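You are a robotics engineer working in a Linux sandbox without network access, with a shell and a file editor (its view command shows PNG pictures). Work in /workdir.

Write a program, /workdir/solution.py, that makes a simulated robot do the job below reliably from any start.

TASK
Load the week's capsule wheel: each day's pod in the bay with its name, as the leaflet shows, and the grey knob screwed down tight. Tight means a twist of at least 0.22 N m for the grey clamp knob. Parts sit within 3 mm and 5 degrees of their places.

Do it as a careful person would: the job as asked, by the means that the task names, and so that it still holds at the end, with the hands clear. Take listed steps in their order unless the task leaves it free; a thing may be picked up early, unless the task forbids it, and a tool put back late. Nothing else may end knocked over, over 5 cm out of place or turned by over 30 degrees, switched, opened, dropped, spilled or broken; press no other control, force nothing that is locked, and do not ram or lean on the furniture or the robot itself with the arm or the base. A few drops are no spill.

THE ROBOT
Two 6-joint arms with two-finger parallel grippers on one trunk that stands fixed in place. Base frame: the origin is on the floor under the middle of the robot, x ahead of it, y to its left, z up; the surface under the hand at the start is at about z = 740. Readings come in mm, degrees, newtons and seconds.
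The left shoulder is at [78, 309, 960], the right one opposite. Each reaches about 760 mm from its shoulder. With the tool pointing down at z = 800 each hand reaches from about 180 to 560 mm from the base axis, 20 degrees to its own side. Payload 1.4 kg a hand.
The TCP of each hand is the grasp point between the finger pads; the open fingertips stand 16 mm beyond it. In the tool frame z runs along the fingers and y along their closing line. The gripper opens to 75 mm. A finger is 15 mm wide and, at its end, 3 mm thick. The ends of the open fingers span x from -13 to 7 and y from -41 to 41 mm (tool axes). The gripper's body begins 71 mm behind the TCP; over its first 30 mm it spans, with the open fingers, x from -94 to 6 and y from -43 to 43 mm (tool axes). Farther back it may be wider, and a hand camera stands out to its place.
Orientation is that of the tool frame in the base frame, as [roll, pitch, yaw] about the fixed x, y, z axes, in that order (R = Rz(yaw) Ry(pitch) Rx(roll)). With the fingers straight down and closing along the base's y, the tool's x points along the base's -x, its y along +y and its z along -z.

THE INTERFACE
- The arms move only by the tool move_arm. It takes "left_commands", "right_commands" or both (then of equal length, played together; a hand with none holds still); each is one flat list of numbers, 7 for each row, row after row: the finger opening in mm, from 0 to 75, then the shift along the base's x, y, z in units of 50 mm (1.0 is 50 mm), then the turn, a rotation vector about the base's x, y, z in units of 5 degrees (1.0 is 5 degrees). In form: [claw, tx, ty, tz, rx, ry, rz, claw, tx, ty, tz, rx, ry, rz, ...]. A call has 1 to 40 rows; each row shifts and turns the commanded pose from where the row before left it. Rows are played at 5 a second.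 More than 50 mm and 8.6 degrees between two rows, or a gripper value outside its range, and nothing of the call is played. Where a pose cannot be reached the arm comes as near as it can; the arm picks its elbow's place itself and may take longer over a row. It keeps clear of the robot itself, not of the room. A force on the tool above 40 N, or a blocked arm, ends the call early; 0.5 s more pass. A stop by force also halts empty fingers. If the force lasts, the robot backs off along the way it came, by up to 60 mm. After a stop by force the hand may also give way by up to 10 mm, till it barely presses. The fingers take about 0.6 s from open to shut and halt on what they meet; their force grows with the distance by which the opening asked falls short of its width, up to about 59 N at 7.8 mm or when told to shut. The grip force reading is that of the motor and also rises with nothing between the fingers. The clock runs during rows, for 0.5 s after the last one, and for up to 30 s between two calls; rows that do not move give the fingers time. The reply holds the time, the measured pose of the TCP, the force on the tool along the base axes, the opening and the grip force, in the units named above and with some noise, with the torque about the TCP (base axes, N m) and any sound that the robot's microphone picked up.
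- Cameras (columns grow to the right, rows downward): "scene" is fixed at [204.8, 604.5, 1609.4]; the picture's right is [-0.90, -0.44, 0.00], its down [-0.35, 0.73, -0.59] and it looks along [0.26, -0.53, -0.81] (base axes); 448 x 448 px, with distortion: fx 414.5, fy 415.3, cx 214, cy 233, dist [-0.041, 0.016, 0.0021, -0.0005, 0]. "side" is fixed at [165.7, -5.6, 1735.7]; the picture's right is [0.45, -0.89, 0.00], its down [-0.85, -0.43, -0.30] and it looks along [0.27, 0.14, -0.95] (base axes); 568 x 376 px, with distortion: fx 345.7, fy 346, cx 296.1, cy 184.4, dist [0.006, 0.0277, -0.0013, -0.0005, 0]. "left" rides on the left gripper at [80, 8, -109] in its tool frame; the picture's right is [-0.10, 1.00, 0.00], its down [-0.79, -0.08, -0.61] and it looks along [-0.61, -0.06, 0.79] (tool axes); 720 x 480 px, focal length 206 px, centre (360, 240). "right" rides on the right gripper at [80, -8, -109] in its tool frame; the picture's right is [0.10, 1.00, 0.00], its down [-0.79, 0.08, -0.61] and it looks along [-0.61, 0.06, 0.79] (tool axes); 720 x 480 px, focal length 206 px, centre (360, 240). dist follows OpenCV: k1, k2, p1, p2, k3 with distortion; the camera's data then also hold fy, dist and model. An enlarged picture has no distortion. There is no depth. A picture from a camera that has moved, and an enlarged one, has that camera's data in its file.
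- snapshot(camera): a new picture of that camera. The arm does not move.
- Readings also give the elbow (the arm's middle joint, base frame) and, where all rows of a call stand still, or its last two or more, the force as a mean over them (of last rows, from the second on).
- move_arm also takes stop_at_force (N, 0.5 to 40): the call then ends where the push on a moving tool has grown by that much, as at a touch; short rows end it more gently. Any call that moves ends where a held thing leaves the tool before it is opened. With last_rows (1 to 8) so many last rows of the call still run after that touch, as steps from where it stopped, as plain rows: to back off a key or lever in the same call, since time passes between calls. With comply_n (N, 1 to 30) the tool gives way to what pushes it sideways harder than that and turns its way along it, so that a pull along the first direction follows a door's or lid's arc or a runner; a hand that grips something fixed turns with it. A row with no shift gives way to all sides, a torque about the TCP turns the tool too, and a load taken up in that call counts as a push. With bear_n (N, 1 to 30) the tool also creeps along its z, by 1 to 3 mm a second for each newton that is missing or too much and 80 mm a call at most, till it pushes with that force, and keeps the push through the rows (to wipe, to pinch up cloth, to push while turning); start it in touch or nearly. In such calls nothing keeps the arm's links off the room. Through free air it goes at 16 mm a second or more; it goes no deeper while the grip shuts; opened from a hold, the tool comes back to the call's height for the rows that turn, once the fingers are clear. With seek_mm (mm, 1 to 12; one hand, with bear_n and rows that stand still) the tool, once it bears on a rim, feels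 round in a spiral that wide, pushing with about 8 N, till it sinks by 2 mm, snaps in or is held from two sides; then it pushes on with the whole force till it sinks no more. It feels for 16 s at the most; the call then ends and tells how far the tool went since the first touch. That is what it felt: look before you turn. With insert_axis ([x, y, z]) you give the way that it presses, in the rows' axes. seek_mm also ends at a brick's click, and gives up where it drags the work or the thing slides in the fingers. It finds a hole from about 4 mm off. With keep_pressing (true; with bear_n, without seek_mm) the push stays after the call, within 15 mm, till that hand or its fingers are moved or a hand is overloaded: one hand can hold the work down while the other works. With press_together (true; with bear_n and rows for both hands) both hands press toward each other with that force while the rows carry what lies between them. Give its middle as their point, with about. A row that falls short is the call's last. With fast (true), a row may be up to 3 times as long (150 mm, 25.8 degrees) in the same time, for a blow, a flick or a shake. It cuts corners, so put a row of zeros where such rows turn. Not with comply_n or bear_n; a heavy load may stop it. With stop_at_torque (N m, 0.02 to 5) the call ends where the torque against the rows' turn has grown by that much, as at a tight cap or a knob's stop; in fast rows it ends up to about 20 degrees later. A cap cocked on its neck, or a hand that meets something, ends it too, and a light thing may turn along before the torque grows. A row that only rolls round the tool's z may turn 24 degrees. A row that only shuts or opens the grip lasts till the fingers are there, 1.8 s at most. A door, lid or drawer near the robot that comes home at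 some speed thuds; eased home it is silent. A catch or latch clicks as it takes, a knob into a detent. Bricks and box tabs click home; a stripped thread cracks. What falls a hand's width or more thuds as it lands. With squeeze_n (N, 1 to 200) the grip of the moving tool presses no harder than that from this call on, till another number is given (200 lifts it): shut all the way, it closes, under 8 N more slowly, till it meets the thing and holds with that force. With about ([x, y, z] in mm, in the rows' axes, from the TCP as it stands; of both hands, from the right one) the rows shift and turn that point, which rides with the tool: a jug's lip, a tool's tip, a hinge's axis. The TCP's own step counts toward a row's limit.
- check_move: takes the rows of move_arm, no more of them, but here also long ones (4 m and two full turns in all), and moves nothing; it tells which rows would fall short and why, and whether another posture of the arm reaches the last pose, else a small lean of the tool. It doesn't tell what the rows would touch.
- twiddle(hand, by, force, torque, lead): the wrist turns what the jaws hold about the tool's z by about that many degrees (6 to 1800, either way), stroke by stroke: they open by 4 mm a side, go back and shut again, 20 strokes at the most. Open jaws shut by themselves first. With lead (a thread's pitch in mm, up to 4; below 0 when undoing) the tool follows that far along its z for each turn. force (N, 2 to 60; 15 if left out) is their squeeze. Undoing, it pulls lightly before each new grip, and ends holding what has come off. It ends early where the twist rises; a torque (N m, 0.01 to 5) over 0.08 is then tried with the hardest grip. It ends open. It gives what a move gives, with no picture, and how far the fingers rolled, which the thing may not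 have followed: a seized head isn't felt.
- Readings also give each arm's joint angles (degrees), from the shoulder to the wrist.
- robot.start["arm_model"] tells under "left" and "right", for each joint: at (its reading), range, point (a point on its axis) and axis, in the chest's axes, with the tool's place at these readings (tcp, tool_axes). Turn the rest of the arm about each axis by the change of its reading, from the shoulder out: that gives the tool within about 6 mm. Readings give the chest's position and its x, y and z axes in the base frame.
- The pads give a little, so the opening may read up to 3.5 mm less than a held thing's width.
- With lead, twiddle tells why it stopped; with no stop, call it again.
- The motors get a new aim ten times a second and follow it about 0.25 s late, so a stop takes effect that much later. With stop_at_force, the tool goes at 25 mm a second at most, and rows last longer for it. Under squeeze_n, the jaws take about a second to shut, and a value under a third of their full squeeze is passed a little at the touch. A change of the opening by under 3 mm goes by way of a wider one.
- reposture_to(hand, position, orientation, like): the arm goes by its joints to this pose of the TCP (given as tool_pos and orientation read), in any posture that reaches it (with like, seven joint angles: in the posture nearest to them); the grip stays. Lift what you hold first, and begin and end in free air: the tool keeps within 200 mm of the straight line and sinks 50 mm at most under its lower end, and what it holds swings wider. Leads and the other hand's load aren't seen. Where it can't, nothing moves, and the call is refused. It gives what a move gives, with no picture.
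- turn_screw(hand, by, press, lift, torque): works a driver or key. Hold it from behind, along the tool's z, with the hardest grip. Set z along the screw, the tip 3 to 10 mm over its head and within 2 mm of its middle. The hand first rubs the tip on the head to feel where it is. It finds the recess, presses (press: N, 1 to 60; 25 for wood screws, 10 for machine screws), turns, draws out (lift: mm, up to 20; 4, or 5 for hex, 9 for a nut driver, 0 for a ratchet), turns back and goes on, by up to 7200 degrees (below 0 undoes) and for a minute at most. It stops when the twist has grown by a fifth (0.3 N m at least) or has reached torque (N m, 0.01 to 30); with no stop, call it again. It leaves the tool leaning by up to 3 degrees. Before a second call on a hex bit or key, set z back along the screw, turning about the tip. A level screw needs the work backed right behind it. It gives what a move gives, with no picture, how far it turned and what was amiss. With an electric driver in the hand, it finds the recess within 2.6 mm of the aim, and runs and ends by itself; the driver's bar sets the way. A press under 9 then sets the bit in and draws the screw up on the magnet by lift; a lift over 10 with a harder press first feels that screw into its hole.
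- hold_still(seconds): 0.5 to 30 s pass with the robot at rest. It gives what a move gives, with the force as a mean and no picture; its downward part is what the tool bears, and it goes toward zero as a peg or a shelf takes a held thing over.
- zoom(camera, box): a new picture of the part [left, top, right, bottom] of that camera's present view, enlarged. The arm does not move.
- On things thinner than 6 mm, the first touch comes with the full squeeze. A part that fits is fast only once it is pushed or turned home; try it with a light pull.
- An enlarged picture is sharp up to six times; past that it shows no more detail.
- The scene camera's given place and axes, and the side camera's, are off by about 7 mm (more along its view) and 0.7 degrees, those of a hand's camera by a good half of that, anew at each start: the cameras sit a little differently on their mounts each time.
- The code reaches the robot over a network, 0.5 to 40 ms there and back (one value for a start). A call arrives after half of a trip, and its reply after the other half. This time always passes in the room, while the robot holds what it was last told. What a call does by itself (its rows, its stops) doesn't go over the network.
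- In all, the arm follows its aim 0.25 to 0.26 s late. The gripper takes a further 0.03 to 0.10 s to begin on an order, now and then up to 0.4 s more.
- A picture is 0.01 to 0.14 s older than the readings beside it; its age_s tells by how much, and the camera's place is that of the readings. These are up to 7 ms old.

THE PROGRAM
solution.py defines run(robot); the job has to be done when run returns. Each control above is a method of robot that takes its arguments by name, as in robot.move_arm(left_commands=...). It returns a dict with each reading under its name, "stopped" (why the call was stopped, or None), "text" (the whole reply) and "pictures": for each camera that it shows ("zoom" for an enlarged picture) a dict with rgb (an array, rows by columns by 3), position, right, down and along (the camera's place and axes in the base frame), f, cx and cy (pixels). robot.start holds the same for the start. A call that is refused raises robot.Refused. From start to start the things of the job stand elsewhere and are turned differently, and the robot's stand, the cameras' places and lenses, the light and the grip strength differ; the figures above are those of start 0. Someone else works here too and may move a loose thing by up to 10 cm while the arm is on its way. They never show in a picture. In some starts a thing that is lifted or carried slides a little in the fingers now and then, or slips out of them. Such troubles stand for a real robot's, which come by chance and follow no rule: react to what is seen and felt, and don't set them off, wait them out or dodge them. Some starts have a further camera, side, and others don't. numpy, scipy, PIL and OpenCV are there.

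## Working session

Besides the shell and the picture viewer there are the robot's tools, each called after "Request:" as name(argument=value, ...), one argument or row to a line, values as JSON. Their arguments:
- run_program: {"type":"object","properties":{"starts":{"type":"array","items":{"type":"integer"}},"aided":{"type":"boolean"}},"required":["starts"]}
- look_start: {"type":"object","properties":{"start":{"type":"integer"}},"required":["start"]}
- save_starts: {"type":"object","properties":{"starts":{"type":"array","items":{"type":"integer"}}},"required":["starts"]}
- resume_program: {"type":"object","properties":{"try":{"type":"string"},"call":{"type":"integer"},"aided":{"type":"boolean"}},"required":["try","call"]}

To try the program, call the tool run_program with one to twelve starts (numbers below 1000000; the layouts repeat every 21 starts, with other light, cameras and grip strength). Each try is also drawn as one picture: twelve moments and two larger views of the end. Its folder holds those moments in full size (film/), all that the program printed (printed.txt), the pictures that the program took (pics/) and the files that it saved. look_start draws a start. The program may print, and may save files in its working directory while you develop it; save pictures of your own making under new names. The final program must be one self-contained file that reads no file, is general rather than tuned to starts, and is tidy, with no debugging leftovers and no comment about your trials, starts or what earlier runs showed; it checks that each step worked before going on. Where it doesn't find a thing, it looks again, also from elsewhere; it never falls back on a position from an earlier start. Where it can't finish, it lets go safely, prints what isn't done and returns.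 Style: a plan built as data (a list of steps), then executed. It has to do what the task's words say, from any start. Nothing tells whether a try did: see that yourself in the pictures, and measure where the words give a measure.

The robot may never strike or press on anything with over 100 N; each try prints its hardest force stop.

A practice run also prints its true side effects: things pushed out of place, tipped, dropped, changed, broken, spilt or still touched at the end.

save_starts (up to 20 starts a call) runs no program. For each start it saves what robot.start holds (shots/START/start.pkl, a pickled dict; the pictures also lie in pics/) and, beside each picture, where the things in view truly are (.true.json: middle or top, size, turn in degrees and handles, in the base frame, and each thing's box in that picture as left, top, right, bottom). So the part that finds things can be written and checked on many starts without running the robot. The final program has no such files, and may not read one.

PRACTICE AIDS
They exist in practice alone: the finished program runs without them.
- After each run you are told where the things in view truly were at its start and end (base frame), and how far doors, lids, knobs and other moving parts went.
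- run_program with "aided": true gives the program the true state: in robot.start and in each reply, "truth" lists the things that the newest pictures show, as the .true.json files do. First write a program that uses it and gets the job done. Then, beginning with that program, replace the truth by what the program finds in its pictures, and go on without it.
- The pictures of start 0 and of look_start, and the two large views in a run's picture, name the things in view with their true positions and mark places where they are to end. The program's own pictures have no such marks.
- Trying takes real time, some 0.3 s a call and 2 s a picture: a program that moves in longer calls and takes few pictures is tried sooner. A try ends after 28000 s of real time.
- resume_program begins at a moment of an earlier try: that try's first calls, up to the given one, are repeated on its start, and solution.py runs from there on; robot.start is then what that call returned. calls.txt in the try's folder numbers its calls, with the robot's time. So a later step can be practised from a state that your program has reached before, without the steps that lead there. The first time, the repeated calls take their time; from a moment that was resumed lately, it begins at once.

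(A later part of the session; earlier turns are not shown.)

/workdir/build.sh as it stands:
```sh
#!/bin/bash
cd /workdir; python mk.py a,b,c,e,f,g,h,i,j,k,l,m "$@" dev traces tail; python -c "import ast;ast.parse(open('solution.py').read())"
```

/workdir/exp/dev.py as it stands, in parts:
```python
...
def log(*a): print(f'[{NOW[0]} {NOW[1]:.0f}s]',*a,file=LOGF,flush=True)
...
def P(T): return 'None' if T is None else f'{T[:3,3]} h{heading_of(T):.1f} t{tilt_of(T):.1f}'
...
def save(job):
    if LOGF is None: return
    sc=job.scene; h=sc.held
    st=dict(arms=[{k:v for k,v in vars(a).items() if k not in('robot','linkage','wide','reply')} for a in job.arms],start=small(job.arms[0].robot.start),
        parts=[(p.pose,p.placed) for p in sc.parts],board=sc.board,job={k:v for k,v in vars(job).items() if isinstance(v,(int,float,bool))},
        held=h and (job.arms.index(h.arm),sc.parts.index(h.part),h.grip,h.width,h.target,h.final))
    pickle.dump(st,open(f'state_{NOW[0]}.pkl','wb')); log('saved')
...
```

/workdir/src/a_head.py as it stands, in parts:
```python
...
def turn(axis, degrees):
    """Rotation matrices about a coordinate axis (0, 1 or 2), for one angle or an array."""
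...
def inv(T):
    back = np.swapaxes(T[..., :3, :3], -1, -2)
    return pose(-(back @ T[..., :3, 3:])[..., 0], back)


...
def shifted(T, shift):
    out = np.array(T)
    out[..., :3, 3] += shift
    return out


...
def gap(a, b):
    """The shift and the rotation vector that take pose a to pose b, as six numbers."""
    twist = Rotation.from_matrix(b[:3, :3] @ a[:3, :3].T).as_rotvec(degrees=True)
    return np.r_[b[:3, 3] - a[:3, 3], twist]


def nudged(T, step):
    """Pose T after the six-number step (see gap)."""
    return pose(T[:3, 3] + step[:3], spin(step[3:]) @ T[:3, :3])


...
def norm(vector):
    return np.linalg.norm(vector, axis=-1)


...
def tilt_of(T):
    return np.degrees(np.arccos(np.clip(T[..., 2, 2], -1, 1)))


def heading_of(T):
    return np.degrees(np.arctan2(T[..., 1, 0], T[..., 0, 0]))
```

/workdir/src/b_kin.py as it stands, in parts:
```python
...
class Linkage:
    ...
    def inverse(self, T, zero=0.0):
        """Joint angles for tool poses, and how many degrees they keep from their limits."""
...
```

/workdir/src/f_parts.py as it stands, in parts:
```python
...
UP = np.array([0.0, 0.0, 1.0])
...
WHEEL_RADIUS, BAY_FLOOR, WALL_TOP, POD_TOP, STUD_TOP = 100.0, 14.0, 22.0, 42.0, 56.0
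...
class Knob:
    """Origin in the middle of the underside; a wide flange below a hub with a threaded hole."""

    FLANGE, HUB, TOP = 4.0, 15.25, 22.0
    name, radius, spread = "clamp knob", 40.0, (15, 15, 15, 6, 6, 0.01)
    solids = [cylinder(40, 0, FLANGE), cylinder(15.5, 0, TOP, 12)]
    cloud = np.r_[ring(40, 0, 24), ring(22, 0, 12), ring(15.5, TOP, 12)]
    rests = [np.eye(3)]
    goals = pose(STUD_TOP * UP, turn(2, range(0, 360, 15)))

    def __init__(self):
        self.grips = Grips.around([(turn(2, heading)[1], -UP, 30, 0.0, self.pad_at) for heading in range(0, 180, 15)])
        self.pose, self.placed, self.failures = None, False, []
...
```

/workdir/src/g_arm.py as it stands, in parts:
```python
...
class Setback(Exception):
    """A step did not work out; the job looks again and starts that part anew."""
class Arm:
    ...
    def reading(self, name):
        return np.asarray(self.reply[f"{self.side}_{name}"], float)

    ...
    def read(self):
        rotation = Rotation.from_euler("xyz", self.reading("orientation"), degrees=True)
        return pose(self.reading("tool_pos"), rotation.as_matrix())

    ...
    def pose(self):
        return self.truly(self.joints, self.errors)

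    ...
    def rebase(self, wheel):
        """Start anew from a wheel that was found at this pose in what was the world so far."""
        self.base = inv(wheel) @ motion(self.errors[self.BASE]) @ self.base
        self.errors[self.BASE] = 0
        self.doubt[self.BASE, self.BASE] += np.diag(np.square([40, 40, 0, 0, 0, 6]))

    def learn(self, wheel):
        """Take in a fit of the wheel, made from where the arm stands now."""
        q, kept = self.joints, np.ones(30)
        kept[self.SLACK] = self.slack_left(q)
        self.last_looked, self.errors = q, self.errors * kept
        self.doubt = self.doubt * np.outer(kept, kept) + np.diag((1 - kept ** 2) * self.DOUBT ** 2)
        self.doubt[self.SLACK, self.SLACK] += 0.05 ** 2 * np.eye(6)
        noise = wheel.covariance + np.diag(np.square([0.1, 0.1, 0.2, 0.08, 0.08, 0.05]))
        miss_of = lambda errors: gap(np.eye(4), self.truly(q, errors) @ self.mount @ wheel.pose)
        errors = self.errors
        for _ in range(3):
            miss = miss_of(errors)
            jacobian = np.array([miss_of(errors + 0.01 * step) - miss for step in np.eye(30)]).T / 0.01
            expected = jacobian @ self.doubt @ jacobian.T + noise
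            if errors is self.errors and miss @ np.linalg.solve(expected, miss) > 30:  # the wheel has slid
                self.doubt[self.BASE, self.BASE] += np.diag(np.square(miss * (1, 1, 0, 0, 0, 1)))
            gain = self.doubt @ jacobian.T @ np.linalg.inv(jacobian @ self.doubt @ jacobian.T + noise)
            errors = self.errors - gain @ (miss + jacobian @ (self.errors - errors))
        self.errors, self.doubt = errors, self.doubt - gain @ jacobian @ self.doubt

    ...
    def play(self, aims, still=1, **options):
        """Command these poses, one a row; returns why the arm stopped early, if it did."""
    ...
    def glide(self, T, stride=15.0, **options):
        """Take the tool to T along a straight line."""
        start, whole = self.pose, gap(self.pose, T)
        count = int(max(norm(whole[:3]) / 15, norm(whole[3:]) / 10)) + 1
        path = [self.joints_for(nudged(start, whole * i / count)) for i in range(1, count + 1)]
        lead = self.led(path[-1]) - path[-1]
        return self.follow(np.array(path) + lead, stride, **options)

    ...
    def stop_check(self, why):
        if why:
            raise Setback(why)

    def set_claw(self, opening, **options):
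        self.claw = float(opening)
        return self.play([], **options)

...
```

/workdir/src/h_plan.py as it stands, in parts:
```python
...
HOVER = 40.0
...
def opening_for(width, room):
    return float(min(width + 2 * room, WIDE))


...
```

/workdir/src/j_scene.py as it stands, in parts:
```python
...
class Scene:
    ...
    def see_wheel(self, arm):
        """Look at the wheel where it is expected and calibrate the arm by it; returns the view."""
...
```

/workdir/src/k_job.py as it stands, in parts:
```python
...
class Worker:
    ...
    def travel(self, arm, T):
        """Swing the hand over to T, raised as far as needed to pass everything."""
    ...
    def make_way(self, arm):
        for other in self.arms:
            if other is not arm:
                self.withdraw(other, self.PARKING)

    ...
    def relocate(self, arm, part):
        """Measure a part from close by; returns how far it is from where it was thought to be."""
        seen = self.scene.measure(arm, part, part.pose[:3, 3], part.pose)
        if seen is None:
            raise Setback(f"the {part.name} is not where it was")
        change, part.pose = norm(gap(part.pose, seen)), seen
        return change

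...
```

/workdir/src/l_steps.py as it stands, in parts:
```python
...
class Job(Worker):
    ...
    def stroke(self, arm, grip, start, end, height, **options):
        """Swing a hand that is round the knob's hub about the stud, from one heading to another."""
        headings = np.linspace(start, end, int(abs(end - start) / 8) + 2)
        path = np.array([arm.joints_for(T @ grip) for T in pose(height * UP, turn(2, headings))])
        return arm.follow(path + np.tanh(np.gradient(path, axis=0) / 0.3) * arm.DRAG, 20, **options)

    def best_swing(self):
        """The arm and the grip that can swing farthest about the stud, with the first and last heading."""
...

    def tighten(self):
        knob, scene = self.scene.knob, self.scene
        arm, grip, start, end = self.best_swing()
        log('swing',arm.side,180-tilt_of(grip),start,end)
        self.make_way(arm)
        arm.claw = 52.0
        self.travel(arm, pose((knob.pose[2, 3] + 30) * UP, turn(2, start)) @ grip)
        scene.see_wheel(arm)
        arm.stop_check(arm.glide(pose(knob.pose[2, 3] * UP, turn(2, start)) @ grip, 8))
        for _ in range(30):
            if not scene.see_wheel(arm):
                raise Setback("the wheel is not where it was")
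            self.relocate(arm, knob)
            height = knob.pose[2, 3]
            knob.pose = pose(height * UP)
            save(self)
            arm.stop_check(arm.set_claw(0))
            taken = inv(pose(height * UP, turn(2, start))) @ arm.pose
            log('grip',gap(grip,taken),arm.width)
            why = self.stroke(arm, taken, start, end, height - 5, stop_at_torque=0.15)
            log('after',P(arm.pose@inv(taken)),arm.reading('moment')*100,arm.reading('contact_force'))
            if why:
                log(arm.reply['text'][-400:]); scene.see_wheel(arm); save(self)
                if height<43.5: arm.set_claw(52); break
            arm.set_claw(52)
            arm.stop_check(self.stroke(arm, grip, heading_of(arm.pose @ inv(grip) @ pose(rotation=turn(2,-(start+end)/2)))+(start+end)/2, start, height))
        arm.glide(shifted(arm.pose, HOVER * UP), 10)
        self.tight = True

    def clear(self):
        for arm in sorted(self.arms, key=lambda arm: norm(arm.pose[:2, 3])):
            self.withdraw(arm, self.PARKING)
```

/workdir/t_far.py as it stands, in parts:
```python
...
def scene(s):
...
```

```bash
cd /workdir; python - <<'EOF'
p='src/g_arm.py'; s=open(p).read()
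s=s.replace('''    def learn(self, wheel):''','''    def doubt_wheel(self, miss=(1, 1, 0, 0, 0, 2)):
        """Allow for the wheel having slid on the board by about that much."""
        self.doubt[self.BASE, self.BASE] += np.diag(np.square(miss) * (1, 1, 0, 0, 0, 1))

    def learn(self, wheel):''')
s=s.replace('''        self.doubt[self.BASE, self.BASE] += np.diag(np.square([40, 40, 0, 0, 0, 6]))
''','''        self.doubt_wheel((40, 40, 0, 0, 0, 6))
''')
s=s.replace('''> 30:  # the wheel has slid
                self.doubt[self.BASE, self.BASE] += np.diag(np.square(miss * (1, 1, 0, 0, 0, 1)))
''','''> 30:
                self.doubt_wheel(miss)
''')
s=s.replace('''    def set_claw(self''','''    def relax(self):
        """Stop pushing on whatever the hand touches."""
        self.play([nudged(self.aim, gap(self.aim, self.read) * part) for part in (1 / 3, 2 / 3, 1)])

    def set_claw(self''')
open(p,'w').write(s)

p='src/l_steps.py'; s=open(p).read()
old=s[s.index('    def tighten(self):'):s.index('    def clear(self):')]
new='''    def tighten(self):
        """Run the knob down stroke by stroke, taking a new grip each time, till it is tight."""
        arm, grip, start, end = self.best_swing()
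        log('swing',arm.side,180-tilt_of(grip),start,end)
        at_start = lambda height: pose(height * UP, turn(2, start))
        self.make_way(arm)
        arm.claw = opening_for(2 * Knob.HUB, 11)
        self.travel(arm, at_start(self.scene.knob.pose[2, 3] + 30) @ grip)
        height = self.knob_height(arm)
        for _ in range(int(3000 / (start - end))):
            if norm(gap(arm.pose, at_start(height) @ grip)[:3]) > 4:
                arm.stop_check(arm.glide(at_start(height) @ grip, 8))
            save(self)
            arm.stop_check(arm.set_claw(0))
            if abs(arm.width - 2 * Knob.HUB) > 4:
                raise Setback("the fingers did not close on the knob")
            taken = inv(at_start(height)) @ arm.pose
            log('grip',gap(grip,taken),arm.width)
            if height - Knob.PITCH * (start - end) / 360 > POD_TOP + 0.5:
                arm.stop_check(self.stroke(arm, taken, start, end, height - 5))
            else:
                self.tight = self.careful_stroke(arm, taken, start, end, height)
            arm.relax()
            arm.set_claw(opening_for(2 * Knob.HUB, 11))
            if self.tight:
                arm.glide(shifted(arm.pose, HOVER * UP), 10)
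                return
            arm.stop_check(self.stroke(arm, grip, end, start, height))
            height = self.knob_height(arm)
        raise Setback("the knob does not come tight")

    def knob_height(self, arm):
        """See that the knob is on the stud, and how high."""
        knob = self.scene.knob
        arm.doubt_wheel()
        if not self.scene.see_wheel(arm):
            raise Setback("the wheel is not where it was")
        knob.placed = False
        self.relocate(arm, knob)
        if norm(knob.pose[:2, 3]) > 3 or tilt_of(knob.pose) > 5:
            raise Setback("the knob is not on the stud")
        knob.pose, knob.placed = pose(knob.pose[2, 3] * UP), True
        return knob.pose[2, 3]

    def careful_stroke(self, arm, grip, start, end, height):
        """Turn in short steps, pressing the wheel onto the board; returns whether the knob came tight."""
        headings = np.arange(start, end - 1, -5)
        for here, there in zip(headings, headings[1:]):
            arm.stop_check(self.stroke(arm, grip, here, there, height - 22))
            lag=heading_of(arm.pose@inv(grip)@pose(rotation=turn(2,-there)))
            log('step',there,P(arm.pose@inv(grip)),f'lag {lag:.1f}',arm.reading('moment')*100,arm.reading('contact_force'),arm.joints-arm.linkage.inverse(arm.aim)[0])
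            if lag > 5.5:
                return True
        return False

'''
s=s.replace(old,new)
open(p,'w').write(s)
p='src/f_parts.py'; s=open(p).read()
s=s.replace("    FLANGE, HUB, TOP = 4.0, 15.25, 22.0\n","    FLANGE, HUB, TOP, PITCH = 4.0, 15.25, 22.0, 1.25\n")
open(p,'w').write(s)
EOF
cat > exp/e13.py <<'EOF'

_mp=make_plan
def make_plan(job):
    p=_mp(job); return [p[0],p[-2],p[-1]]
ATTEMPTS=2
EOF
./build.sh e13
```

```text
(no output)
```

Request:
run_program(
  starts=[3],
)

```text
start 3: the program ran to its end; ended at 567 s after 410 calls; force stops 0; side effects: none; picture: runs/021_start3/film.png
truly, at the start (base frame, mm): red monday pod middle [482.0, 210.0, 766.0], turned -158.0 degrees; orange tuesday pod middle [645.0, 387.0, 763.0], turned -117.0 degrees; yellow wednesday pod middle [410.0, -167.0, 754.0], turned -92.0 degrees; green thursday pod middle [396.0, 294.0, 754.0], turned 110.0 degrees; blue friday pod middle [481.0, -134.0, 766.0], turned -43.0 degrees; purple saturday pod middle [509.0, 358.0, 766.0], turned -106.0 degrees; pink sunday pod middle [706.0, -133.0, 766.0], turned -79.0 degrees; grey clamp knob middle [607.0, 284.0, 763.0], turned -176.0 degrees; green t-shirt middle [371.0, 800.0, 770.0], its own corners (two of the hem, then the upper outer ends) [[271.0, 816.0, 746.0], [415.0, 882.0, 753.0], [413.0, 854.0, 745.0], [291.0, 758.0, 745.0]], the middle of its top edge [406.0, 781.0, 754.0], 22% lying open; pod wheel middle [550.0, 60.0, 780.0], turned -90.0 degrees
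truly, at the end (base frame, mm): red monday pod middle [482.0, 210.0, 766.0], turned -158.0 degrees; orange tuesday pod middle [646.0, 390.0, 763.0], turned -116.0 degrees; yellow wednesday pod middle [410.0, -167.0, 754.0], turned -92.0 degrees; green thursday pod middle [396.0, 294.0, 754.0], turned 110.0 degrees; blue friday pod middle [481.0, -134.0, 766.0], turned -43.0 degrees; purple saturday pod middle [509.0, 358.0, 766.0], turned -106.0 degrees; pink sunday pod middle [706.0, -133.0, 766.0], turned -79.0 degrees; grey clamp knob middle [566.0, 35.0, 805.0], turned -25.0 degrees; divider middle [565.0, -550.0, 774.0], turned 0.0 degrees; green t-shirt middle [371.0, 800.0, 770.0], its own corners (two of the hem, then the upper outer ends) [[271.0, 816.0, 746.0], [415.0, 882.0, 753.0], [413.0, 854.0, 745.0], [291.0, 758.0, 745.0]], the middle of its top edge [406.0, 781.0, 754.0], 22% lying open; slotted block middle [565.0, -550.0, 750.0], turned 0.0 degrees; cloth tray middle [325.0, -775.0, 762.0], turned -90.0 degrees
Setback in 'screw the knob down tight': the knob does not come tight
Setback in 'screw the knob down tight': the wheel is not where it was
Not done: screw the knob down tight
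```

```bash
cd /workdir; sed -n '/> mount/,$p' runs/021_start3/log.txt | grep -vE "saved|measure left (Mon|Tue|Wed|Thu|Fri|Sat|Sun)|measure right (Mon|Tue|Wed|Thu|Fri|Sat|Sun)" | cut -c1-170 | head -150
```

```text
[20 36s] > mount
[20 36s] > survey cla
[21 39s]    travel right [-239.  -198.6  288. ] h179.7 t153.0 -> None 
[22 42s]    travel left [-224.6  175.7  288. ] h-177.9 t153.0 -> None 
[23 42s]    learn left fit0.98/581 [-1.3  0.2 -0.8  0.3 -0.  -0.1]
[24 42s]    learn right fit0.97/576 [ 1.  -3.  -0.2 -0.1 -0.  -0.2]
[34 42s]    measure left cla [ 60.4 223.4   0. ] -> [ 57.8 224.   -1.4] h-0.0 t0.2 fit0.94/155
[34 42s]    search [left,right] [Mon,Tue,Wed,Thu,Fri,Sat,Sun,cla] -> [] 
[34 42s]    next_transfer True -> <left cla w30 slant25 room23 FINAL> 
[34 42s] > pick <left cla w30 slant25 room23 FINAL>
[35 48s]    travel right [-270.7 -496.9  268. ] h179.7 t160.0 -> None 
[36 51s]    travel left [ 50.2 222.2  63.7] h-165.0 t154.8 -> None 
[37 51s]    measure left cla -> [ 57.3 226.2  -1.1] h0.0 t0.2 [ 1.1  2.4 -1.1  0.2  0.2  0. ] fit0.86/138
[40 54s]    measure left cla -> [ 57.3 225.8  -0.9] h0.0 t0.2 [-0.  -0.4  0.2 -0.1  0.1  0. ] fit0.87/115
[43 56s]    measure left cla -> [ 54.9 225.6  34.5] h0.0 t0.6 [-0.   0.6  0.2  0.1 -0.1 -0. ] fit0.89/108
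[43 56s]    next_transfer True -> <left cla w30 slant25 room24 FINAL> 
[43 56s] > fit_in [ 0.  0. 49.] h0.0 t0.0
[44 60s]    travel left [ -6.5  -1.6 106.8] h-165.0 t154.9 -> None 
[45 60s]    learn left fit0.97/403 [-0.2 -1.  -0.8  0.  -0.  -0. ]
[46 60s]    measure left cla -> [-3.   0.8 83.1] h-0.0 t0.8 [-0.1 -0.   0.1 -0.   0.1  0. ] fit0.91/112
[48 64s]    lower miss [-2.   1.  -3.7  0.3  0.4 -0.2]
[49 64s]    learn left fit0.93/369 [ 1.   1.7  0.2 -0.1 -0.1  0.2]
[50 64s]    measure left cla -> [-2.9 -0.6 55.4] h-0.4 t0.7 [ 0.2  0.  -0.1 -0.   0.2  0. ] fit0.78/96
[52 69s]    lower miss [-2.2  1.4 -1.4  0.2  0.4  0.3]
[53 69s]    learn left fit0.95/377 [-0.2 -0.3  0.3 -0.   0.1 -0. ]
[54 69s]    measure left cla -> [-2.3  1.7 57.8] h0.3 t0.5 [ 0.  0. -0.  0. -0. -0.] fit0.80/98
[56 74s]    lower miss [-1.4  0.4 -1.2  0.5  0.4 -0.1]
[57 74s]    learn left fit0.95/376 [ 0.2  0.1 -0.1 -0.  -0.   0. ]
[58 74s]    measure left cla -> [-1.7  0.5 58.3] h-0.1 t0.7 [ 0.  0. -0.  0.  0.  0.] fit0.79/97
[60 79s]    lower miss [ 0.4  0.5 -1.4 -0.2  0.1  0. ]
[61 79s]    learn left fit0.95/375 [ 0.1  0.2  0.2 -0.1 -0.  -0.1]
[62 79s]    measure left cla -> [ 0.3  0.1 58. ] h0.0 t0.2 [-0.  0.  0.  0. -0.  0.] fit0.80/99
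[64 81s]    learn left fit0.95/379 [-0.1  0.  -0.4  0.   0.   0. ]
[65 84s] > release 9.00
[67 87s] > tighten
[67 87s] swing left 30.0 40.0 -90.0
[68 92s]    travel left [ -5.1  -4.2 101.8] h-140.0 t150.0 -> None 
[69 92s]    learn left fit0.95/403 [-4.1  1.2 -4.7  0.4  0.7 -0.1]
[70 92s]    measure left cla -> [ 0.5  0.2 48.4] h-0.0 t0.4 [ 0.5  0.2 -0.4 -0.1  0.3 -0. ] fit0.68/76
[72 96s] grip [-2.4 -1.3  6.3 -0.6 -0.  -0.2] 30.8
[77 107s]    learn left fit0.93/367 [ 2.8 -2.2  3.9 -0.2 -0.4 -0.1]
[78 107s]    measure left cla -> [ 0.4  0.3 48.6] h-0.0 t0.3 [ 0.4  0.3  0.2 -0.1  0.3  0. ] fit0.74/99
[79 109s] grip [-0.1  0.3 -1.5 -0.1 -0.   0.3] 30.4
[84 120s]    learn left fit0.95/369 [ 3.   0.9  0.3  0.  -0.  -2.8]
[85 120s]    measure left cla -> [ 2.4 -0.8 50.5] h0.0 t0.5 [ 2.4 -0.8  1.9 -0.5 -0.2 -0. ] fit0.77/104
[87 123s] grip [-0.2  0.9 -0.3  0.1 -0.  -0. ] 30.1
[92 134s]    learn left fit0.94/366 [ 4.4  2.9 -0.2 -0.1  0.  -4.2]
[93 134s]    measure left cla -> [ 0.3  0.2 47.7] h-0.0 t0.3 [ 0.3  0.2 -2.8 -0.3  0.1  0. ] fit0.78/106
[95 137s] grip [-1.3  1.3  2.3  0.   0.1 -0. ] 31.3
[100 148s]    learn left fit0.95/375 [ 0.7 -0.1  0.5 -0.  -0.  -0.4]
[101 148s]    measure left cla -> [ 0.4  0.3 47.4] h-0.0 t0.3 [ 0.4  0.3 -0.3 -0.2  0.3  0. ] fit0.74/100
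[102 150s] grip [-0.3  0.1  0.   0.  -0.2  0.3] 31.0
[107 162s]    learn left fit0.94/372 [ 0.5 -2.  -0.  -0.   0.  -1.8]
[108 162s]    measure left cla -> [ 0.3  0.3 47. ] h-0.0 t0.4 [ 0.3  0.3 -0.3 -0.2  0.3  0. ] fit0.75/100
[109 163s] grip [ 0.7  0.6 -0.7 -0.3 -0.3  1.9] 30.9
[114 175s]    learn left fit0.97/379 [ 0.7  1.   0.  -0.   0.1 -2. ]
[115 175s]    measure left cla -> [ 0.4  0.3 46.8] h-0.0 t0.4 [ 0.4  0.3 -0.3 -0.3  0.3 -0. ] fit0.74/99
[116 176s] grip [-0.5 -0.4  1.  -0.1 -0.2  2.2] 30.8
[121 187s]    learn left fit0.95/373 [ 0.2  0.3  0.3  0.  -0.  -2.4]
[122 187s]    measure left cla -> [ 0.3  0.3 46.6] h-0.0 t0.3 [ 0.3  0.3 -0.2 -0.2  0.2 -0. ] fit0.74/99
[123 189s] grip [-0.9  0.2  1.1 -0.  -0.2  2.5] 30.0
[128 200s]    learn left fit0.95/369 [ 1.5  1.7 -0.5 -0.   0.1 -2.1]
[129 200s]    measure left cla -> [ 0.4  0.3 46.2] h-0.0 t0.3 [ 0.4  0.3 -0.4 -0.3  0.2 -0. ] fit0.74/100
[130 202s] grip [-1.3  0.1  0.8  0.  -0.   2.4] 30.0
[135 213s]    learn left fit0.95/376 [-1.1 -0.9  0.3 -0.  -0.  -0.9]
[136 213s]    measure left cla -> [ 0.3  0.2 46. ] h-0.0 t0.4 [ 0.3  0.2 -0.1 -0.2  0.3 -0. ] fit0.74/99
[137 215s] grip [1.2 0.1 0.4 0.  0.  1. ] 30.9
[142 226s]    learn left fit0.93/367 [-6.   2.   0.1 -0.1 -0.1 -0.5]
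[143 226s]    measure left cla -> [ 0.3  0.3 45.7] h-0.0 t0.4 [ 0.3  0.3 -0.4 -0.4  0.2 -0. ] fit0.76/103
[145 229s] grip [ 0.8  2.1 -1.1  0.2 -0.3  0. ] 29.9
[150 241s]    learn left fit0.96/378 [-0.4  0.1 -0.3 -0.  -0.   0.2]
[151 241s]    measure left cla -> [ 0.3  0.3 45.4] h-0.0 t0.4 [ 0.3  0.3 -0.3 -0.2  0.3 -0. ] fit0.74/99
[152 243s] grip [ 0.8 -0.1  0.4  0.2 -0.3  0.2] 28.8
[157 254s]    learn left fit0.96/376 [ 0.4  0.7  0.5 -0.  -0.  -0.9]
[158 254s]    measure left cla -> [ 0.4  0.3 45.1] h-0.0 t0.4 [ 0.4  0.3 -0.3 -0.2  0.3 -0. ] fit0.73/98
[159 256s] grip [-1.3 -0.1  1.   0.   0.1  1.2] 30.1
[164 267s]    learn left fit0.95/374 [-1.5  1.1 -0.   0.1 -0.   1. ]
[165 267s]    measure left cla -> [ 0.4  0.3 44.7] h-0.0 t0.3 [ 0.4  0.3 -0.4 -0.2  0.3  0. ] fit0.74/101
[166 269s] grip [-0.1 -0.4  1.9  0.   0.  -1.1] 29.2
[171 280s]    learn left fit0.95/373 [-2.9  2.5  0.2 -0.1 -0.   2.7]
[172 280s]    measure left cla -> [ 0.3  0.3 44.5] h-0.0 t0.4 [ 0.3  0.3 -0.2 -0.3  0.2 -0. ] fit0.75/101
[173 282s] grip [-0.2 -0.3  0.5  0.6 -0.  -2.5] 28.4
[178 293s]    learn left fit0.95/371 [-1.9  2.7 -0.1  0.  -0.   1.9]
[179 293s]    measure left cla -> [ 0.3  0.3 44.1] h-0.0 t0.3 [ 0.3  0.3 -0.4 -0.2  0.2  0. ] fit0.75/102
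[180 295s] grip [-0.9  0.1  1.8  0.7 -0.1 -1.7] 30.3
[185 306s]    learn left fit0.94/375 [ 1.3 -1.6 -0.1 -0.  -0.  -1. ]
[186 306s]    measure left cla -> [ 0.3  0.2 43.8] h-0.0 t0.3 [ 0.3  0.2 -0.4 -0.2  0.3 -0. ] fit0.76/103
[187 307s] grip [ 0.8  0.6  0.9 -0.3 -0.4  1.1] 30.7
[192 319s]    learn left fit0.95/374 [-0.  -0.1  0.4 -0.  -0.  -0.5]
[193 319s]    measure left cla -> [ 0.3  0.3 43.5] h-0.0 t0.3 [ 0.3  0.3 -0.2 -0.2  0.2 -0. ] fit0.73/98
[194 321s] grip [ 0.3  0.4  0.5 -0.2 -0.3  0.7] 30.4
[199 332s]    learn left fit0.96/374 [ 0.6  1.6  0.6 -0.  -0.1 -0.1]
[200 332s]    measure left cla -> [ 0.3  0.3 43.2] h-0.0 t0.3 [ 0.3  0.3 -0.3 -0.2  0.2  0. ] fit0.73/97
[201 333s] grip [-1.6 -0.5 -1.9  0.1 -0.1  0.3] 30.3
[206 344s]    learn left fit0.95/376 [ 0.2 -2.3 -0.6 -0.   0.1 -0.8]
[207 344s]    measure left cla -> [ 0.3  0.2 42.7] h-0.0 t0.3 [ 0.3  0.2 -0.5 -0.2  0.3  0. ] fit0.75/102
[208 346s] grip [ 2.   0.4  2.3 -0.4 -0.4  1. ] 30.5
[209 347s] step 35.0 [ 0.2  2.  41.4] h35.4 t0.9 lag 0.4 [-17. -11.   4.] [-0.9 -0.4  6.2] [-0.1 -1.8 -0.7  2.3 -0.9 -0.4]
[210 348s] step 30.0 [ 0.1  2.  41.5] h30.5 t1.0 lag 0.4 [-18.   4.   8.] [-1.1  0.   6.8] [-0.2 -2.  -0.4  2.1 -1.1 -0.4]
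[211 349s] step 25.0 [ 0.2  2.2 41.3] h25.8 t1.0 lag 0.8 [-22.  -8.   4.] [-5.8  1.6  5.6] [-0.2 -2.  -0.4  2.1 -1.2 -0.7]
[212 350s] step 20.0 [ 0.2  2.3 41.2] h20.8 t1.0 lag 0.8 [-2.  5.  9.] [-1.3 -0.3  6.1] [-0.2 -2.1 -0.3  2.  -1.2 -0.7]
[213 351s] step 15.0 [ 0.1  2.  41.2] h15.7 t0.9 lag 0.7 [-10.   9.   9.] [-1.8  0.   6.2] [-0.2 -2.1 -0.4  2.1 -1.  -0.6]
[214 352s] step 10.0 [ 0.1  2.2 41.2] h10.4 t0.8 lag 0.4 [ 3. 22.  9.] [ 0.1 -0.8  6.6] [-0.1 -2.1 -0.4  2.2 -0.8 -0.4]
[215 353s] step 5.0 [ 0.2  2.4 41.4] h5.7 t0.7 lag 0.7 [ 6. 25. 15.] [ 4.3 -3.4  6.9] [-0.  -2.1 -0.5  2.2 -0.8 -0.6]
[216 354s] step 0.0 [-0.2  1.9 40.7] h0.8 t0.7 lag 0.8 [-10.   2.   6.] [-4.8  2.4  7.6] [-0.1 -2.1 -0.4  2.2 -1.  -0.8]
[217 355s] step -5.0 [-0.2  1.8 40.8] h-4.2 t0.6 lag 0.8 [-17. -11.  13.] [-1.   1.   7.3] [-0.1 -2.2 -0.4  2.3 -0.9 -0.8]
[218 356s] step -10.0 [-0.4  0.4 40.8] h-9.5 t0.5 lag 0.5 [-22. -13.   6.] [-7.4  4.   8.3] [-0.2 -2.3 -0.4  2.3 -0.7 -0.6]
[219 357s] step -15.0 [-0.3  1.5 40.7] h-14.5 t0.5 lag 0.5 [ 2. -4.  7.] [-5.2  3.1  6.5] [-0.  -2.5 -0.1  1.9 -0.5 -0.6]
[220 358s] step -20.0 [-0.3  1.1 40.7] h-19.3 t0.3 lag 0.7 [-17. -18.   9.] [-7.   4.1  6.7] [-0.1 -2.4 -0.3  2.2 -0.7 -0.7]
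[221 358s] step -25.0 [-0.1  1.4 40.9] h-24.2 t0.5 lag 0.8 [11. 12.  8.] [-4.2  1.4  7.3] [-0.  -2.6  0.   1.8 -0.6 -0.8]
[222 360s] step -30.0 [-0.3  0.7 40.8] h-29.1 t0.4 lag 0.9 [2. 5. 8.] [-3.1  1.4  7.6] [-0.1 -2.7  0.   1.8 -0.6 -1. ]
[223 360s] step -35.0 [-0.2  0.3 41. ] h-34.4 t0.4 lag 0.6 [ 9. -3.  2.] [-0.8  0.6  8.3] [-0.1 -2.6 -0.2  2.  -0.5 -0.8]
[224 361s] step -40.0 [-0.3  0.2 40.8] h-39.5 t0.4 lag 0.5 [12. 20.  6.] [-2.7  1.4  7.3] [-0.1 -2.6 -0.1  1.8 -0.4 -0.8]
[225 362s] step -45.0 [-0.   0.7 41.1] h-43.9 t0.7 lag 1.1 [13. 31.  5.] [0.  0.2 6.6] [-0.  -2.9  0.6  1.  -0.5 -1.3]
[226 363s] step -50.0 [-0.1  0.2 40.5] h-49.2 t0.6 lag 0.8 [-26. -40.  12.] [-15.4   5.4   5.8] [-0.  -2.7  0.3  1.3 -0.2 -1. ]
[227 364s] step -55.0 [ 0.   1.1 40.8] h-53.8 t0.7 lag 1.2 [5. 9. 8.] [-4.2  2.2  5.3] [ 0.1 -2.9  0.7  0.9 -0.2 -1.4]
[228 365s] step -60.0 [ 0.1  0.4 40.5] h-58.8 t0.7 lag 1.2 [ 7. 28.  9.] [-2.9  1.5  5.6] [ 0.  -2.9  0.8  0.6 -0.2 -1.5]
[229 366s] step -65.0 [ 0.4  0.3 40.5] h-64.2 t0.6 lag 0.8 [-11.  -4.   4.] [-5.6  2.5  5.6] [ 0.1 -2.5 -0.   1.4 -0.  -1.1]
[230 367s] step -70.0 [ 0.5  0.1 40.6] h-68.4 t0.8 lag 1.7 [ 9. 45. 14.] [-4.   1.7  5.7] [ 0.1 -3.   1.2  0.1 -0.1 -2. ]
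[231 368s] step -75.0 [ 1.4  0.2 41.7] h-73.6 t1.0 lag 1.4 [18. 61.  6.] [11.5 -2.7  5.9] [ 0.2 -3.   1.   0.3  0.1 -1.7]
[232 369s] step -80.0 [ 1.6 -0.1 42. ] h-78.3 t1.2 lag 1.7 [33. 68.  2.] [14.  -3.3  7. ] [ 0.1 -3.8  2.5 -0.9  0.2 -2.1]
[233 370s] step -85.0 [-7.7  0.6 31.9] h-83.8 t1.4 lag 1.1 [27. 67. -5.] [ 9.8 -2.5  5.3] [ 0.2 -5.2  7.7 -2.1  0.3 -1.4]
[234 371s] step -90.0 [ 1.  -0.  43.9] h-88.7 t3.2 lag 1.3 [32. 36.  2.] [-3.3  0.   6.2] [ 0.3 -8.1 10.8 -6.7  0.6 -1.5]
[238 378s]    learn left fit0.96/382 [ 0.2  0.9 -0.1  0.   0.1 -0.1]
[239 378s]    measure left cla -> [ 0.3  0.2 42.5] h-0.0 t0.3 [ 0.3  0.2 -0.3 -0.2  0.2  0. ] fit0.74/99
[240 380s] grip [-2.  -0.2  0.5  0.  -0.3  0.5] 30.6
[241 381s] step 35.0 [ 0.6  1.7 41.3] h35.2 t0.9 lag 0.2 [-5.  4. 13.] [-0.3 -1.2  6.6] [-0.1 -1.9 -0.5  2.  -0.9 -0.2]
[242 382s] step 30.0 [ 0.6  1.7 41.3] h30.7 t1.1 lag 0.7 [-10.  -1.  14.] [ 0.4 -0.3  7.4] [-0.2 -1.9 -0.5  2.1 -1.2 -0.7]
[243 383s] step 25.0 [ 0.6  2.1 41.4] h25.9 t0.9 lag 0.9 [-29. -17.   8.] [-2.7  0.7  7.1] [-0.2 -1.8 -0.9  2.5 -1.2 -0.9]
[244 384s] step 20.0 [ 0.7  2.2 41.1] h20.5 t1.1 lag 0.5 [-16. -13.  12.] [-3.4  1.3  6.4] [-0.1 -2.1 -0.2  1.8 -1.1 -0.4]
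[245 385s] step 15.0 [ 0.9  2.4 41.3] h15.8 t0.9 lag 0.8 [-12.   8.  17.] [ 2.5 -3.5  7.4] [-0.  -2.  -0.6  2.2 -0.9 -0.7]
[246 386s] step 10.0 [ 0.7  1.9 41.2] h10.7 t1.0 lag 0.7 [-15.  13.   7.] [-1.5  0.6  6.9] [-0.1 -2.2 -0.1  1.8 -0.9 -0.7]
[247 387s] step 5.0 [ 0.6  0.8 41.4] h5.6 t1.2 lag 0.6 [-22.  -5.  11.] [-4.6  2.7  3.4] [-0.2 -2.4  0.2  1.4 -0.9 -0.7]
[248 388s] step 0.0 [ 0.8  1.6 41.2] h1.3 t0.8 lag 1.3 [-24. -12.  13.] [-4.4  1.   6.8] [-0.2 -2.1 -0.5  2.2 -1.1 -1.3]
[249 389s] step -5.0 [ 0.8  1.2 41.2] h-4.4 t0.9 lag 0.6 [-15. -16.   9.] [-4.1  1.8  7.5] [-0.1 -2.3 -0.4  2.  -0.6 -0.7]
[250 390s] step -10.0 [ 0.6  1.  41. ] h-9.3 t0.9 lag 0.7 [-3. 23. 10.] [-1.9  1.1  7.6] [-0.1 -2.4 -0.1  1.8 -0.6 -0.7]
[251 391s] step -15.0 [ 0.7  1.  40.9] h-14.3 t0.8 lag 0.7 [-13. -18.   5.] [-6.5  2.4  6.4] [-0.  -2.5 -0.   1.7 -0.5 -0.8]
[252 392s] step -20.0 [ 0.7  0.7 40.9] h-19.5 t0.8 lag 0.5 [-14. -17.   6.] [-6.6  3.2  5.8] [-0.  -2.6  0.   1.6 -0.3 -0.7]
[253 393s] step -25.0 [ 0.8  0.7 41. ] h-24.4 t0.6 lag 0.6 [ -6. -13.   4.] [-6.5  3.1  6.5] [ 0.  -2.5 -0.2  1.9 -0.2 -0.8]
[254 394s] step -30.0 [ 0.8  0.6 40.9] h-29.5 t0.6 lag 0.5 [ -6. -22.   3.] [-6.3  3.4  7.9] [ 0.  -2.5 -0.4  2.  -0.2 -0.6]
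[255 395s] step -35.0 [ 0.8  0.2 40.6] h-34.0 t0.8 lag 1.0 [-18.  -5.  12.] [-11.2   4.2   6.7] [-0.  -2.7  0.3  1.2 -0.3 -1.2]
[256 396s] step -40.0 [ 0.8 -0.7 41.3] h-39.4 t0.9 lag 0.6 [-11.   9.   3.] [ 1.6 -0.3  6.8] [-0.1 -2.7  0.1  1.4 -0.1 -1. ]
[257 397s] step -45.0 [ 0.9 -0.2 40.7] h-44.1 t1.1 lag 0.9 [ 1. 23.  8.] [-4.4  1.5  6.1] [ 0.1 -2.8  0.6  0.8  0.1 -1.2]
[258 398s] step -50.0 [ 1.1 -0.3 40.8] h-49.5 t1.1 lag 0.5 [-11. -10.   8.] [-5.   2.   6.2] [ 0.1 -2.6  0.1  1.3  0.4 -0.9]
[259 398s] step -55.0 [ 1.  -1.  41.2] h-54.2 t1.0 lag 0.8 [-2.  2. -2.] [ 5.2 -0.2  6.1] [ 0.  -2.6  0.2  1.1  0.2 -1.2]
[260 399s] step -60.0 [ 0.7 -1.5 40.4] h-59.2 t1.2 lag 0.8 [-14. -13.  11.] [-12.4   4.1   4.7] [ 0.  -2.5  0.2  1.   0.5 -1.3]
[261 400s] step -65.0 [ 1.  -1.2 40.9] h-63.7 t1.3 lag 1.3 [ 4. 31.  2.] [-4.8  1.3  6. ] [ 0.1 -2.9  0.8  0.4  0.4 -1.7]
[262 401s] step -70.0 [ 1.4 -1.4 40.7] h-68.9 t1.2 lag 1.1 [-6. 32.  2.] [-3.4  1.7  5.9] [ 0.1 -2.5  0.3  0.7  0.5 -1.6]
[263 402s] step -75.0 [ 1.3 -1.4 40.7] h-73.3 t1.2 lag 1.8 [-1. 42.  8.] [-11.3   2.7   4.8] [ 0.1 -3.   1.2 -0.1  0.5 -2.2]
[264 404s] step -80.0 [ 1.6 -1.1 41.2] h-78.3 t1.4 lag 1.8 [16. 47.  6.] [-11.3   3.4   5.7] [ 0.2 -3.5  2.1 -0.7  0.7 -2.1]
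```

```bash
cd /workdir; awk -F'[[ ]' '$2>=264' runs/021_start3/log.txt | grep -vE "saved|measure (left|right) (Mon|Tue|Wed|Thu|Fri|Sat|Sun)" | cut -c1-112 | awk '/step/{n++; if(n%2) next} {print}' | head -100
```

```text
[265 404s] step -85.0 [-4.  -1.1 34.9] h-83.6 t1.3 lag 1.4 [22. 76.  2.] [10.6 -1.7  7.2] [ 0.2 -2.5  1.6  0.6  
[270 412s]    learn left fit0.95/376 [ 0.2 -0.4  0.2  0.  -0.  -0.1]
[271 412s]    measure left cla -> [ 0.3  0.2 42.3] h-0.0 t0.3 [ 0.3  0.2 -0.2 -0.1  0.3  0. ] fit0.74/99
[272 414s] grip [-0.9  0.2  0.4 -0.1 -0.   0.4] 31.0
[273 416s] step 35.0 [ 0.8  2.6 41.6] h35.4 t1.2 lag 0.4 [-13.   2.  12.] [ 2.9 -3.7  6.1] [-0.1 -2.2 -0.1  1.7 
[275 418s] step 25.0 [ 0.8  2.1 41.9] h25.5 t1.0 lag 0.5 [-2. 19. 13.] [ 6.2 -3.3  7.4] [-0.1 -2.2 -0.3  2.  -0.
[277 420s] step 15.0 [ 0.4  2.  41.3] h15.9 t0.7 lag 0.9 [-23. -19.  14.] [-2.4  0.6  7.3] [-0.1 -1.9 -0.8  2.6 
[279 421s] step 5.0 [ 0.4  1.5 41.3] h5.9 t0.9 lag 0.9 [-17.   5.  11.] [-0.4 -1.3  8.1] [-0.2 -2.2 -0.3  2.  -1
[281 423s] step -5.0 [ 0.3  1.3 41.2] h-4.4 t0.9 lag 0.6 [-18. -25.  10.] [-3.8  1.1  7.2] [-0.1 -2.4 -0.1  1.9 
[283 425s] step -15.0 [ 0.8  1.7 40.9] h-14.1 t0.9 lag 0.9 [-12. -11.  17.] [-1.5  1.3  5.6] [ 0.1 -2.6  0.2  1.
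[285 427s] step -25.0 [ 0.3  0.7 41. ] h-23.9 t0.6 lag 1.1 [-17. -14.  10.] [-5.6  3.2  6.5] [-0.1 -2.7  0.1  1.
[287 429s] step -35.0 [ 0.6  0.6 40.9] h-34.1 t0.9 lag 0.9 [-11. -14.   8.] [-4.2  2.4  7.1] [ 0.1 -2.8  0.2  1.
[289 431s] step -45.0 [ 0.2  0.2 40.5] h-44.0 t1.0 lag 1.0 [-25. -10.  12.] [-9.6  3.6  5.9] [ 0.1 -2.9  0.7  0.
[291 433s] step -55.0 [ 0.3 -0.3 40.1] h-53.9 t1.1 lag 1.1 [-12. -19.   3.] [-14.3   5.5   6.7] [ 0.1 -2.7  0.5 
[293 435s] step -65.0 [ 0.6 -0.5 40.7] h-63.3 t1.3 lag 1.7 [-3. 49. 11.] [-12.    4.6   5.8] [ 0.2 -3.2  1.4 -0.
[295 437s] step -75.0 [ 1.4 -0.9 41.3] h-73.3 t1.4 lag 1.7 [12. 48.  4.] [-3.   1.2  5.2] [ 0.2 -3.1  1.3 -0.1  
[297 439s] step -85.0 [-6.  -0.6 32.8] h-83.2 t1.6 lag 1.7 [13. 57. -4.] [ 8.  -1.5  5.2] [ 0.2 -4.   5.  -1.   
[302 447s]    learn left fit0.96/378 [ 0.6 -0.1 -0.   0.  -0.  -0.4]
[303 447s]    measure left cla -> [ 0.3  0.2 41.8] h-0.0 t0.3 [ 0.3  0.2 -0.4 -0.1  0.3 -0. ] fit0.74/100
[304 448s] grip [-1.   0.3  0.4 -0.2 -0.1  0.5] 30.5
[305 450s] step 35.0 [ 0.5  2.  40.9] h35.7 t0.9 lag 0.7 [-24. -26.   6.] [-0.7 -0.6  6.1] [-0.1 -1.9 -0.6  2.3 
[307 452s] step 25.0 [ 0.2  2.1 41. ] h25.8 t1.0 lag 0.8 [-27. -23.  11.] [-0.6 -1.2  7.1] [-0.1 -2.2 -0.1  1.9 
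[309 454s] step 15.0 [ 0.2  2.  41. ] h15.6 t1.1 lag 0.6 [-7.  7. 12.] [-0.9 -0.1  6.8] [-0.1 -2.4  0.2  1.5 -0.
[311 456s] step 5.0 [ 0.1  1.6 40.9] h6.1 t0.8 lag 1.1 [-26.  -1.  11.] [-1.4  0.4  7. ] [-0.1 -2.2 -0.3  2.1 -0
[313 458s] step -5.0 [ 0.1  1.8 40.4] h-4.3 t0.5 lag 0.7 [-13. -23.   9.] [-3.1  1.2  8.4] [ 0.  -2.1 -0.7  2.6 
[315 459s] step -15.0 [-0.1  1.6 40.5] h-14.4 t0.6 lag 0.6 [ 1. 15.  8.] [-3.4  1.   6.9] [ 0.  -2.6  0.   1.9 -
[317 461s] step -25.0 [ 0.1  0.9 40.5] h-24.0 t0.7 lag 1.0 [-3. 10.  9.] [-5.7  3.   7. ] [-0.  -2.8  0.2  1.6 -
[319 463s] step -35.0 [ 0.   0.4 40.3] h-33.7 t0.7 lag 1.3 [-7.  3. 11.] [-8.8  4.   6.9] [-0.  -2.8  0.3  1.4 -
[321 465s] step -45.0 [-0.  -0.3 40.3] h-44.0 t0.9 lag 1.0 [ 6. 26.  8.] [-5.5  1.3  6.4] [ 0.  -2.9  0.6  1.   
[323 467s] step -55.0 [ 0.2 -0.5 40.8] h-53.9 t1.2 lag 1.2 [-13.  14.  10.] [ 3.1 -0.1  7.1] [ 0.1 -3.1  1.   0.
[325 469s] step -65.0 [ 0.5 -1.  40.2] h-63.5 t1.3 lag 1.5 [ 2. 44.  9.] [-3.9  2.2  5.3] [ 0.1 -3.1  1.3  0.   
[327 471s] step -75.0 [ 0.4 -1.1 40.3] h-73.3 t1.3 lag 1.7 [ 6. 41.  2.] [-13.2   4.1   5.9] [ 0.2 -3.4  2.  -0.
[329 473s] step -85.0 [-0.3 -0.8 40. ] h-83.3 t1.2 lag 1.7 [31. 70.  4.] [ 9.2 -1.5  8.2] [ 0.2 -6.2  7.7 -3.5  
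[334 481s]    learn left fit0.95/377 [-0.6 -0.2 -0.4  0.1  0.1 -0.3]
[335 481s]    measure left cla -> [ 0.3  0.2 41.5] h-0.0 t0.3 [ 0.3  0.2 -0.3 -0.2  0.2  0. ] fit0.74/99
[335 481s] SETBACK in tighten the knob does not come tight
[335 481s] > recover
[336 483s] > tighten
[336 483s] swing left 35.0 60.0 -80.0
[337 485s]    travel left [-3.5 -6.1 93.8] h-120.0 t145.0 -> None 
[338 485s]    learn left fit0.95/382 [ 2.   0.8  1.  -0.1 -0.1  0.1]
[339 485s]    measure left cla -> [ 0.2  0.2 41.6] h-0.0 t0.1 [ 0.2  0.2  0.1 -0.1  0.  -0. ] fit0.86/130
[341 488s] grip [-1.   0.8 -0.5 -0.3 -0.1  0.2] 30.3
[342 490s] step 55.0 [-0.1  0.9 41. ] h54.4 t0.8 lag -0.6 [ 4. 23. -4.] [ 0.3 -1.7  6.9] [-0.2 -2.1 -0.1  1.7 -0
[344 492s] step 45.0 [-0.4  1.1 40.8] h45.3 t1.3 lag 0.3 [-11.  -4.   2.] [-0.6 -1.6  7.2] [-0.4 -1.8 -0.7  2.5 
[346 494s] step 35.0 [ 0.2  2.3 40.6] h35.9 t1.6 lag 0.9 [-16.  -4.  16.] [ 0.2 -2.7  7.6] [-0.5 -1.9 -0.5  2.3 
[348 495s] step 25.0 [ 0.2  2.5 40.5] h26.1 t1.6 lag 1.1 [-21. -22.   5.] [-3.2 -1.1  6.6] [-0.4 -2.2 -0.1  1.9 
[350 497s] step 15.0 [ 0.1  2.7 40.3] h16.3 t1.1 lag 1.3 [-21. -33.   8.] [-3.7  1.3  6.8] [-0.3 -2.2 -0.2  2.1 
[352 499s] step 5.0 [ 1.2  3.3 40.1] h6.7 t1.1 lag 1.7 [-18. -23.  21.] [-2.9  0.6  7.7] [-0.2 -2.1 -0.4  2.1 -1
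[354 501s] step -5.0 [ 1.3  3.3 40.2] h-2.9 t0.8 lag 2.1 [-4. -8. 31.] [ 1.  -1.6  7.3] [-0.1 -2.3 -0.5  2.3 -1.
[356 503s] step -15.0 [ 0.9  3.1 39.8] h-12.6 t0.8 lag 2.4 [  4. -13.  44.] [-7.4  2.9  7.8] [-0.1 -2.8  0.4  1.
[358 505s] step -25.0 [ 2.1  2.2 39.6] h-22.1 t0.7 lag 2.9 [-17. -17.  44.] [-11.3   4.6   6.4] [-0.1 -2.7  0.1 
[360 507s] step -35.0 [ 7.   0.7 39.8] h-31.7 t2.1 lag 3.3 [ -2. -20.  62.] [-8.3  2.2  5.7] [ 0.  -2.7  0.8 -1.
[362 509s] step -45.0 [11.6 -5.8 40.4] h-43.6 t3.6 lag 1.5 [ 9. 35. 27.] [-9.5  1.   4.5] [-0.1 -2.3  0.6 -2.5  
[364 511s] step -55.0 [ 12.7 -13.1  40.5] h-53.8 t3.9 lag 1.2 [23. 27. 35.] [-5.3 -1.4  3.2] [-0.6 -1.9  0.  -2.
[366 513s] step -65.0 [  5.9 -17.1  40.5] h-64.5 t3.6 lag 0.5 [12.  4. 41.] [-6.6 -1.8  2.3] [-0.9 -2.6  1.1 -2.
[368 514s] step -75.0 [  5.3 -14.6  39.8] h-73.7 t3.4 lag 1.4 [15. 22. 36.] [-2.9 -1.9  3.1] [-0.6 -2.7  1.5 -2.
[373 523s]    learn left fit0.84/329 [  4.5 -17.4   0.1   0.    0.   -6.2]
[374 523s]    measure left cla -> [ 0.2  0.3 41.3] h-0.0 t0.3 [ 0.2  0.3 -0.3 -0.3  0.1 -0. ] fit0.79/110
[376 526s] grip [ 0.9  0.2  0.1  0.  -0.6  0.1] 29.4
[377 528s] step 55.0 [-0.6  2.8 41.7] h56.8 t1.6 lag 1.8 [46. 39. 83.] [ 9.4 -9.8  6.2] [-0.1 -2.4  0.4  2.  -1.
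[379 530s] step 45.0 [ 2.5  3.  40.8] h47.4 t2.1 lag 2.3 [ 9. -5. 54.] [-2.2 -0.7  4.7] [-0.3 -1.8 -0.6  1.9 -2.
[381 532s] step 35.0 [ 5.4  3.3 40.7] h37.9 t2.8 lag 2.9 [25. 21. 68.] [ 0.3 -3.   6.4] [-0.3 -1.9 -0.2  0.8 -2.
[383 534s] step 25.0 [ 8.1  4.6 40.3] h28.2 t3.2 lag 3.2 [14. -7. 65.] [-2.8 -0.2  5.7] [-0.2 -1.8 -0.2 -0.  -2.
[385 535s] step 15.0 [10.5  4.4 40.3] h18.5 t3.5 lag 3.5 [17.  4. 69.] [ 0.3 -1.3  3.9] [-0.1 -1.6 -0.2 -0.7 -2.
[387 537s] step 5.0 [13.5  4.  40.5] h8.4 t3.9 lag 3.4 [14. 10. 63.] [ 0.8 -2.4  4.3] [ 0.  -1.5 -0.3 -1.6 -2.1 
[389 540s] step -5.0 [14.7  1.4 40.4] h-1.5 t3.7 lag 3.5 [ 6. 25. 56.] [ 2.9 -1.6  3.8] [-0.1 -1.5 -0.7 -1.5 -1.
[391 541s] step -15.0 [15.8 -4.9 40.2] h-12.5 t4.2 lag 2.5 [-2. 21. 47.] [-1.1 -0.6  3.4] [-0.4 -1.8  0.1 -2.9 -
[393 543s] step -25.0 [15.8 -6.9 40. ] h-22.9 t4.0 lag 2.1 [-3. 22. 43.] [-2.2 -0.7  3.2] [-0.4 -1.7 -0.3 -2.6  
[395 545s] step -35.0 [ 14.7 -11.   39.8] h-33.3 t4.1 lag 1.7 [-15.  17.  41.] [-7.5  0.4  2.8] [-0.6 -1.8  0.1 
[397 547s] step -45.0 [ 12.9 -13.7  39.9] h-43.9 t4.1 lag 1.2 [-1. 24. 49.] [-5.3 -1.7  3.5] [-0.7 -1.9  0.2 -2.
[399 549s] step -55.0 [ 10.9 -14.5  40.3] h-53.9 t3.8 lag 1.2 [23. 35. 34.] [-2.9 -2.   3.7] [-0.8 -2.1  0.4 -2.
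[401 551s] step -65.0 [  8.6 -14.1  40.3] h-63.9 t3.4 lag 1.1 [ 5. 19. 47.] [-2.7 -2.5  3.2] [-0.7 -2.1  0.2 -1.
[403 553s] step -75.0 [  6.6 -13.9  40.4] h-73.6 t3.4 lag 1.5 [24. 46. 38.] [ 7.5 -4.5  4.5] [-0.6 -3.   1.9 -2.
[408 561s] SETBACK in tighten the wheel is not where it was
[408 561s] > recover
[410 567s]    travel left [-262.  376.  268.] h-177.9 t160.0 -> None 
[410 567s] cpu 21
```

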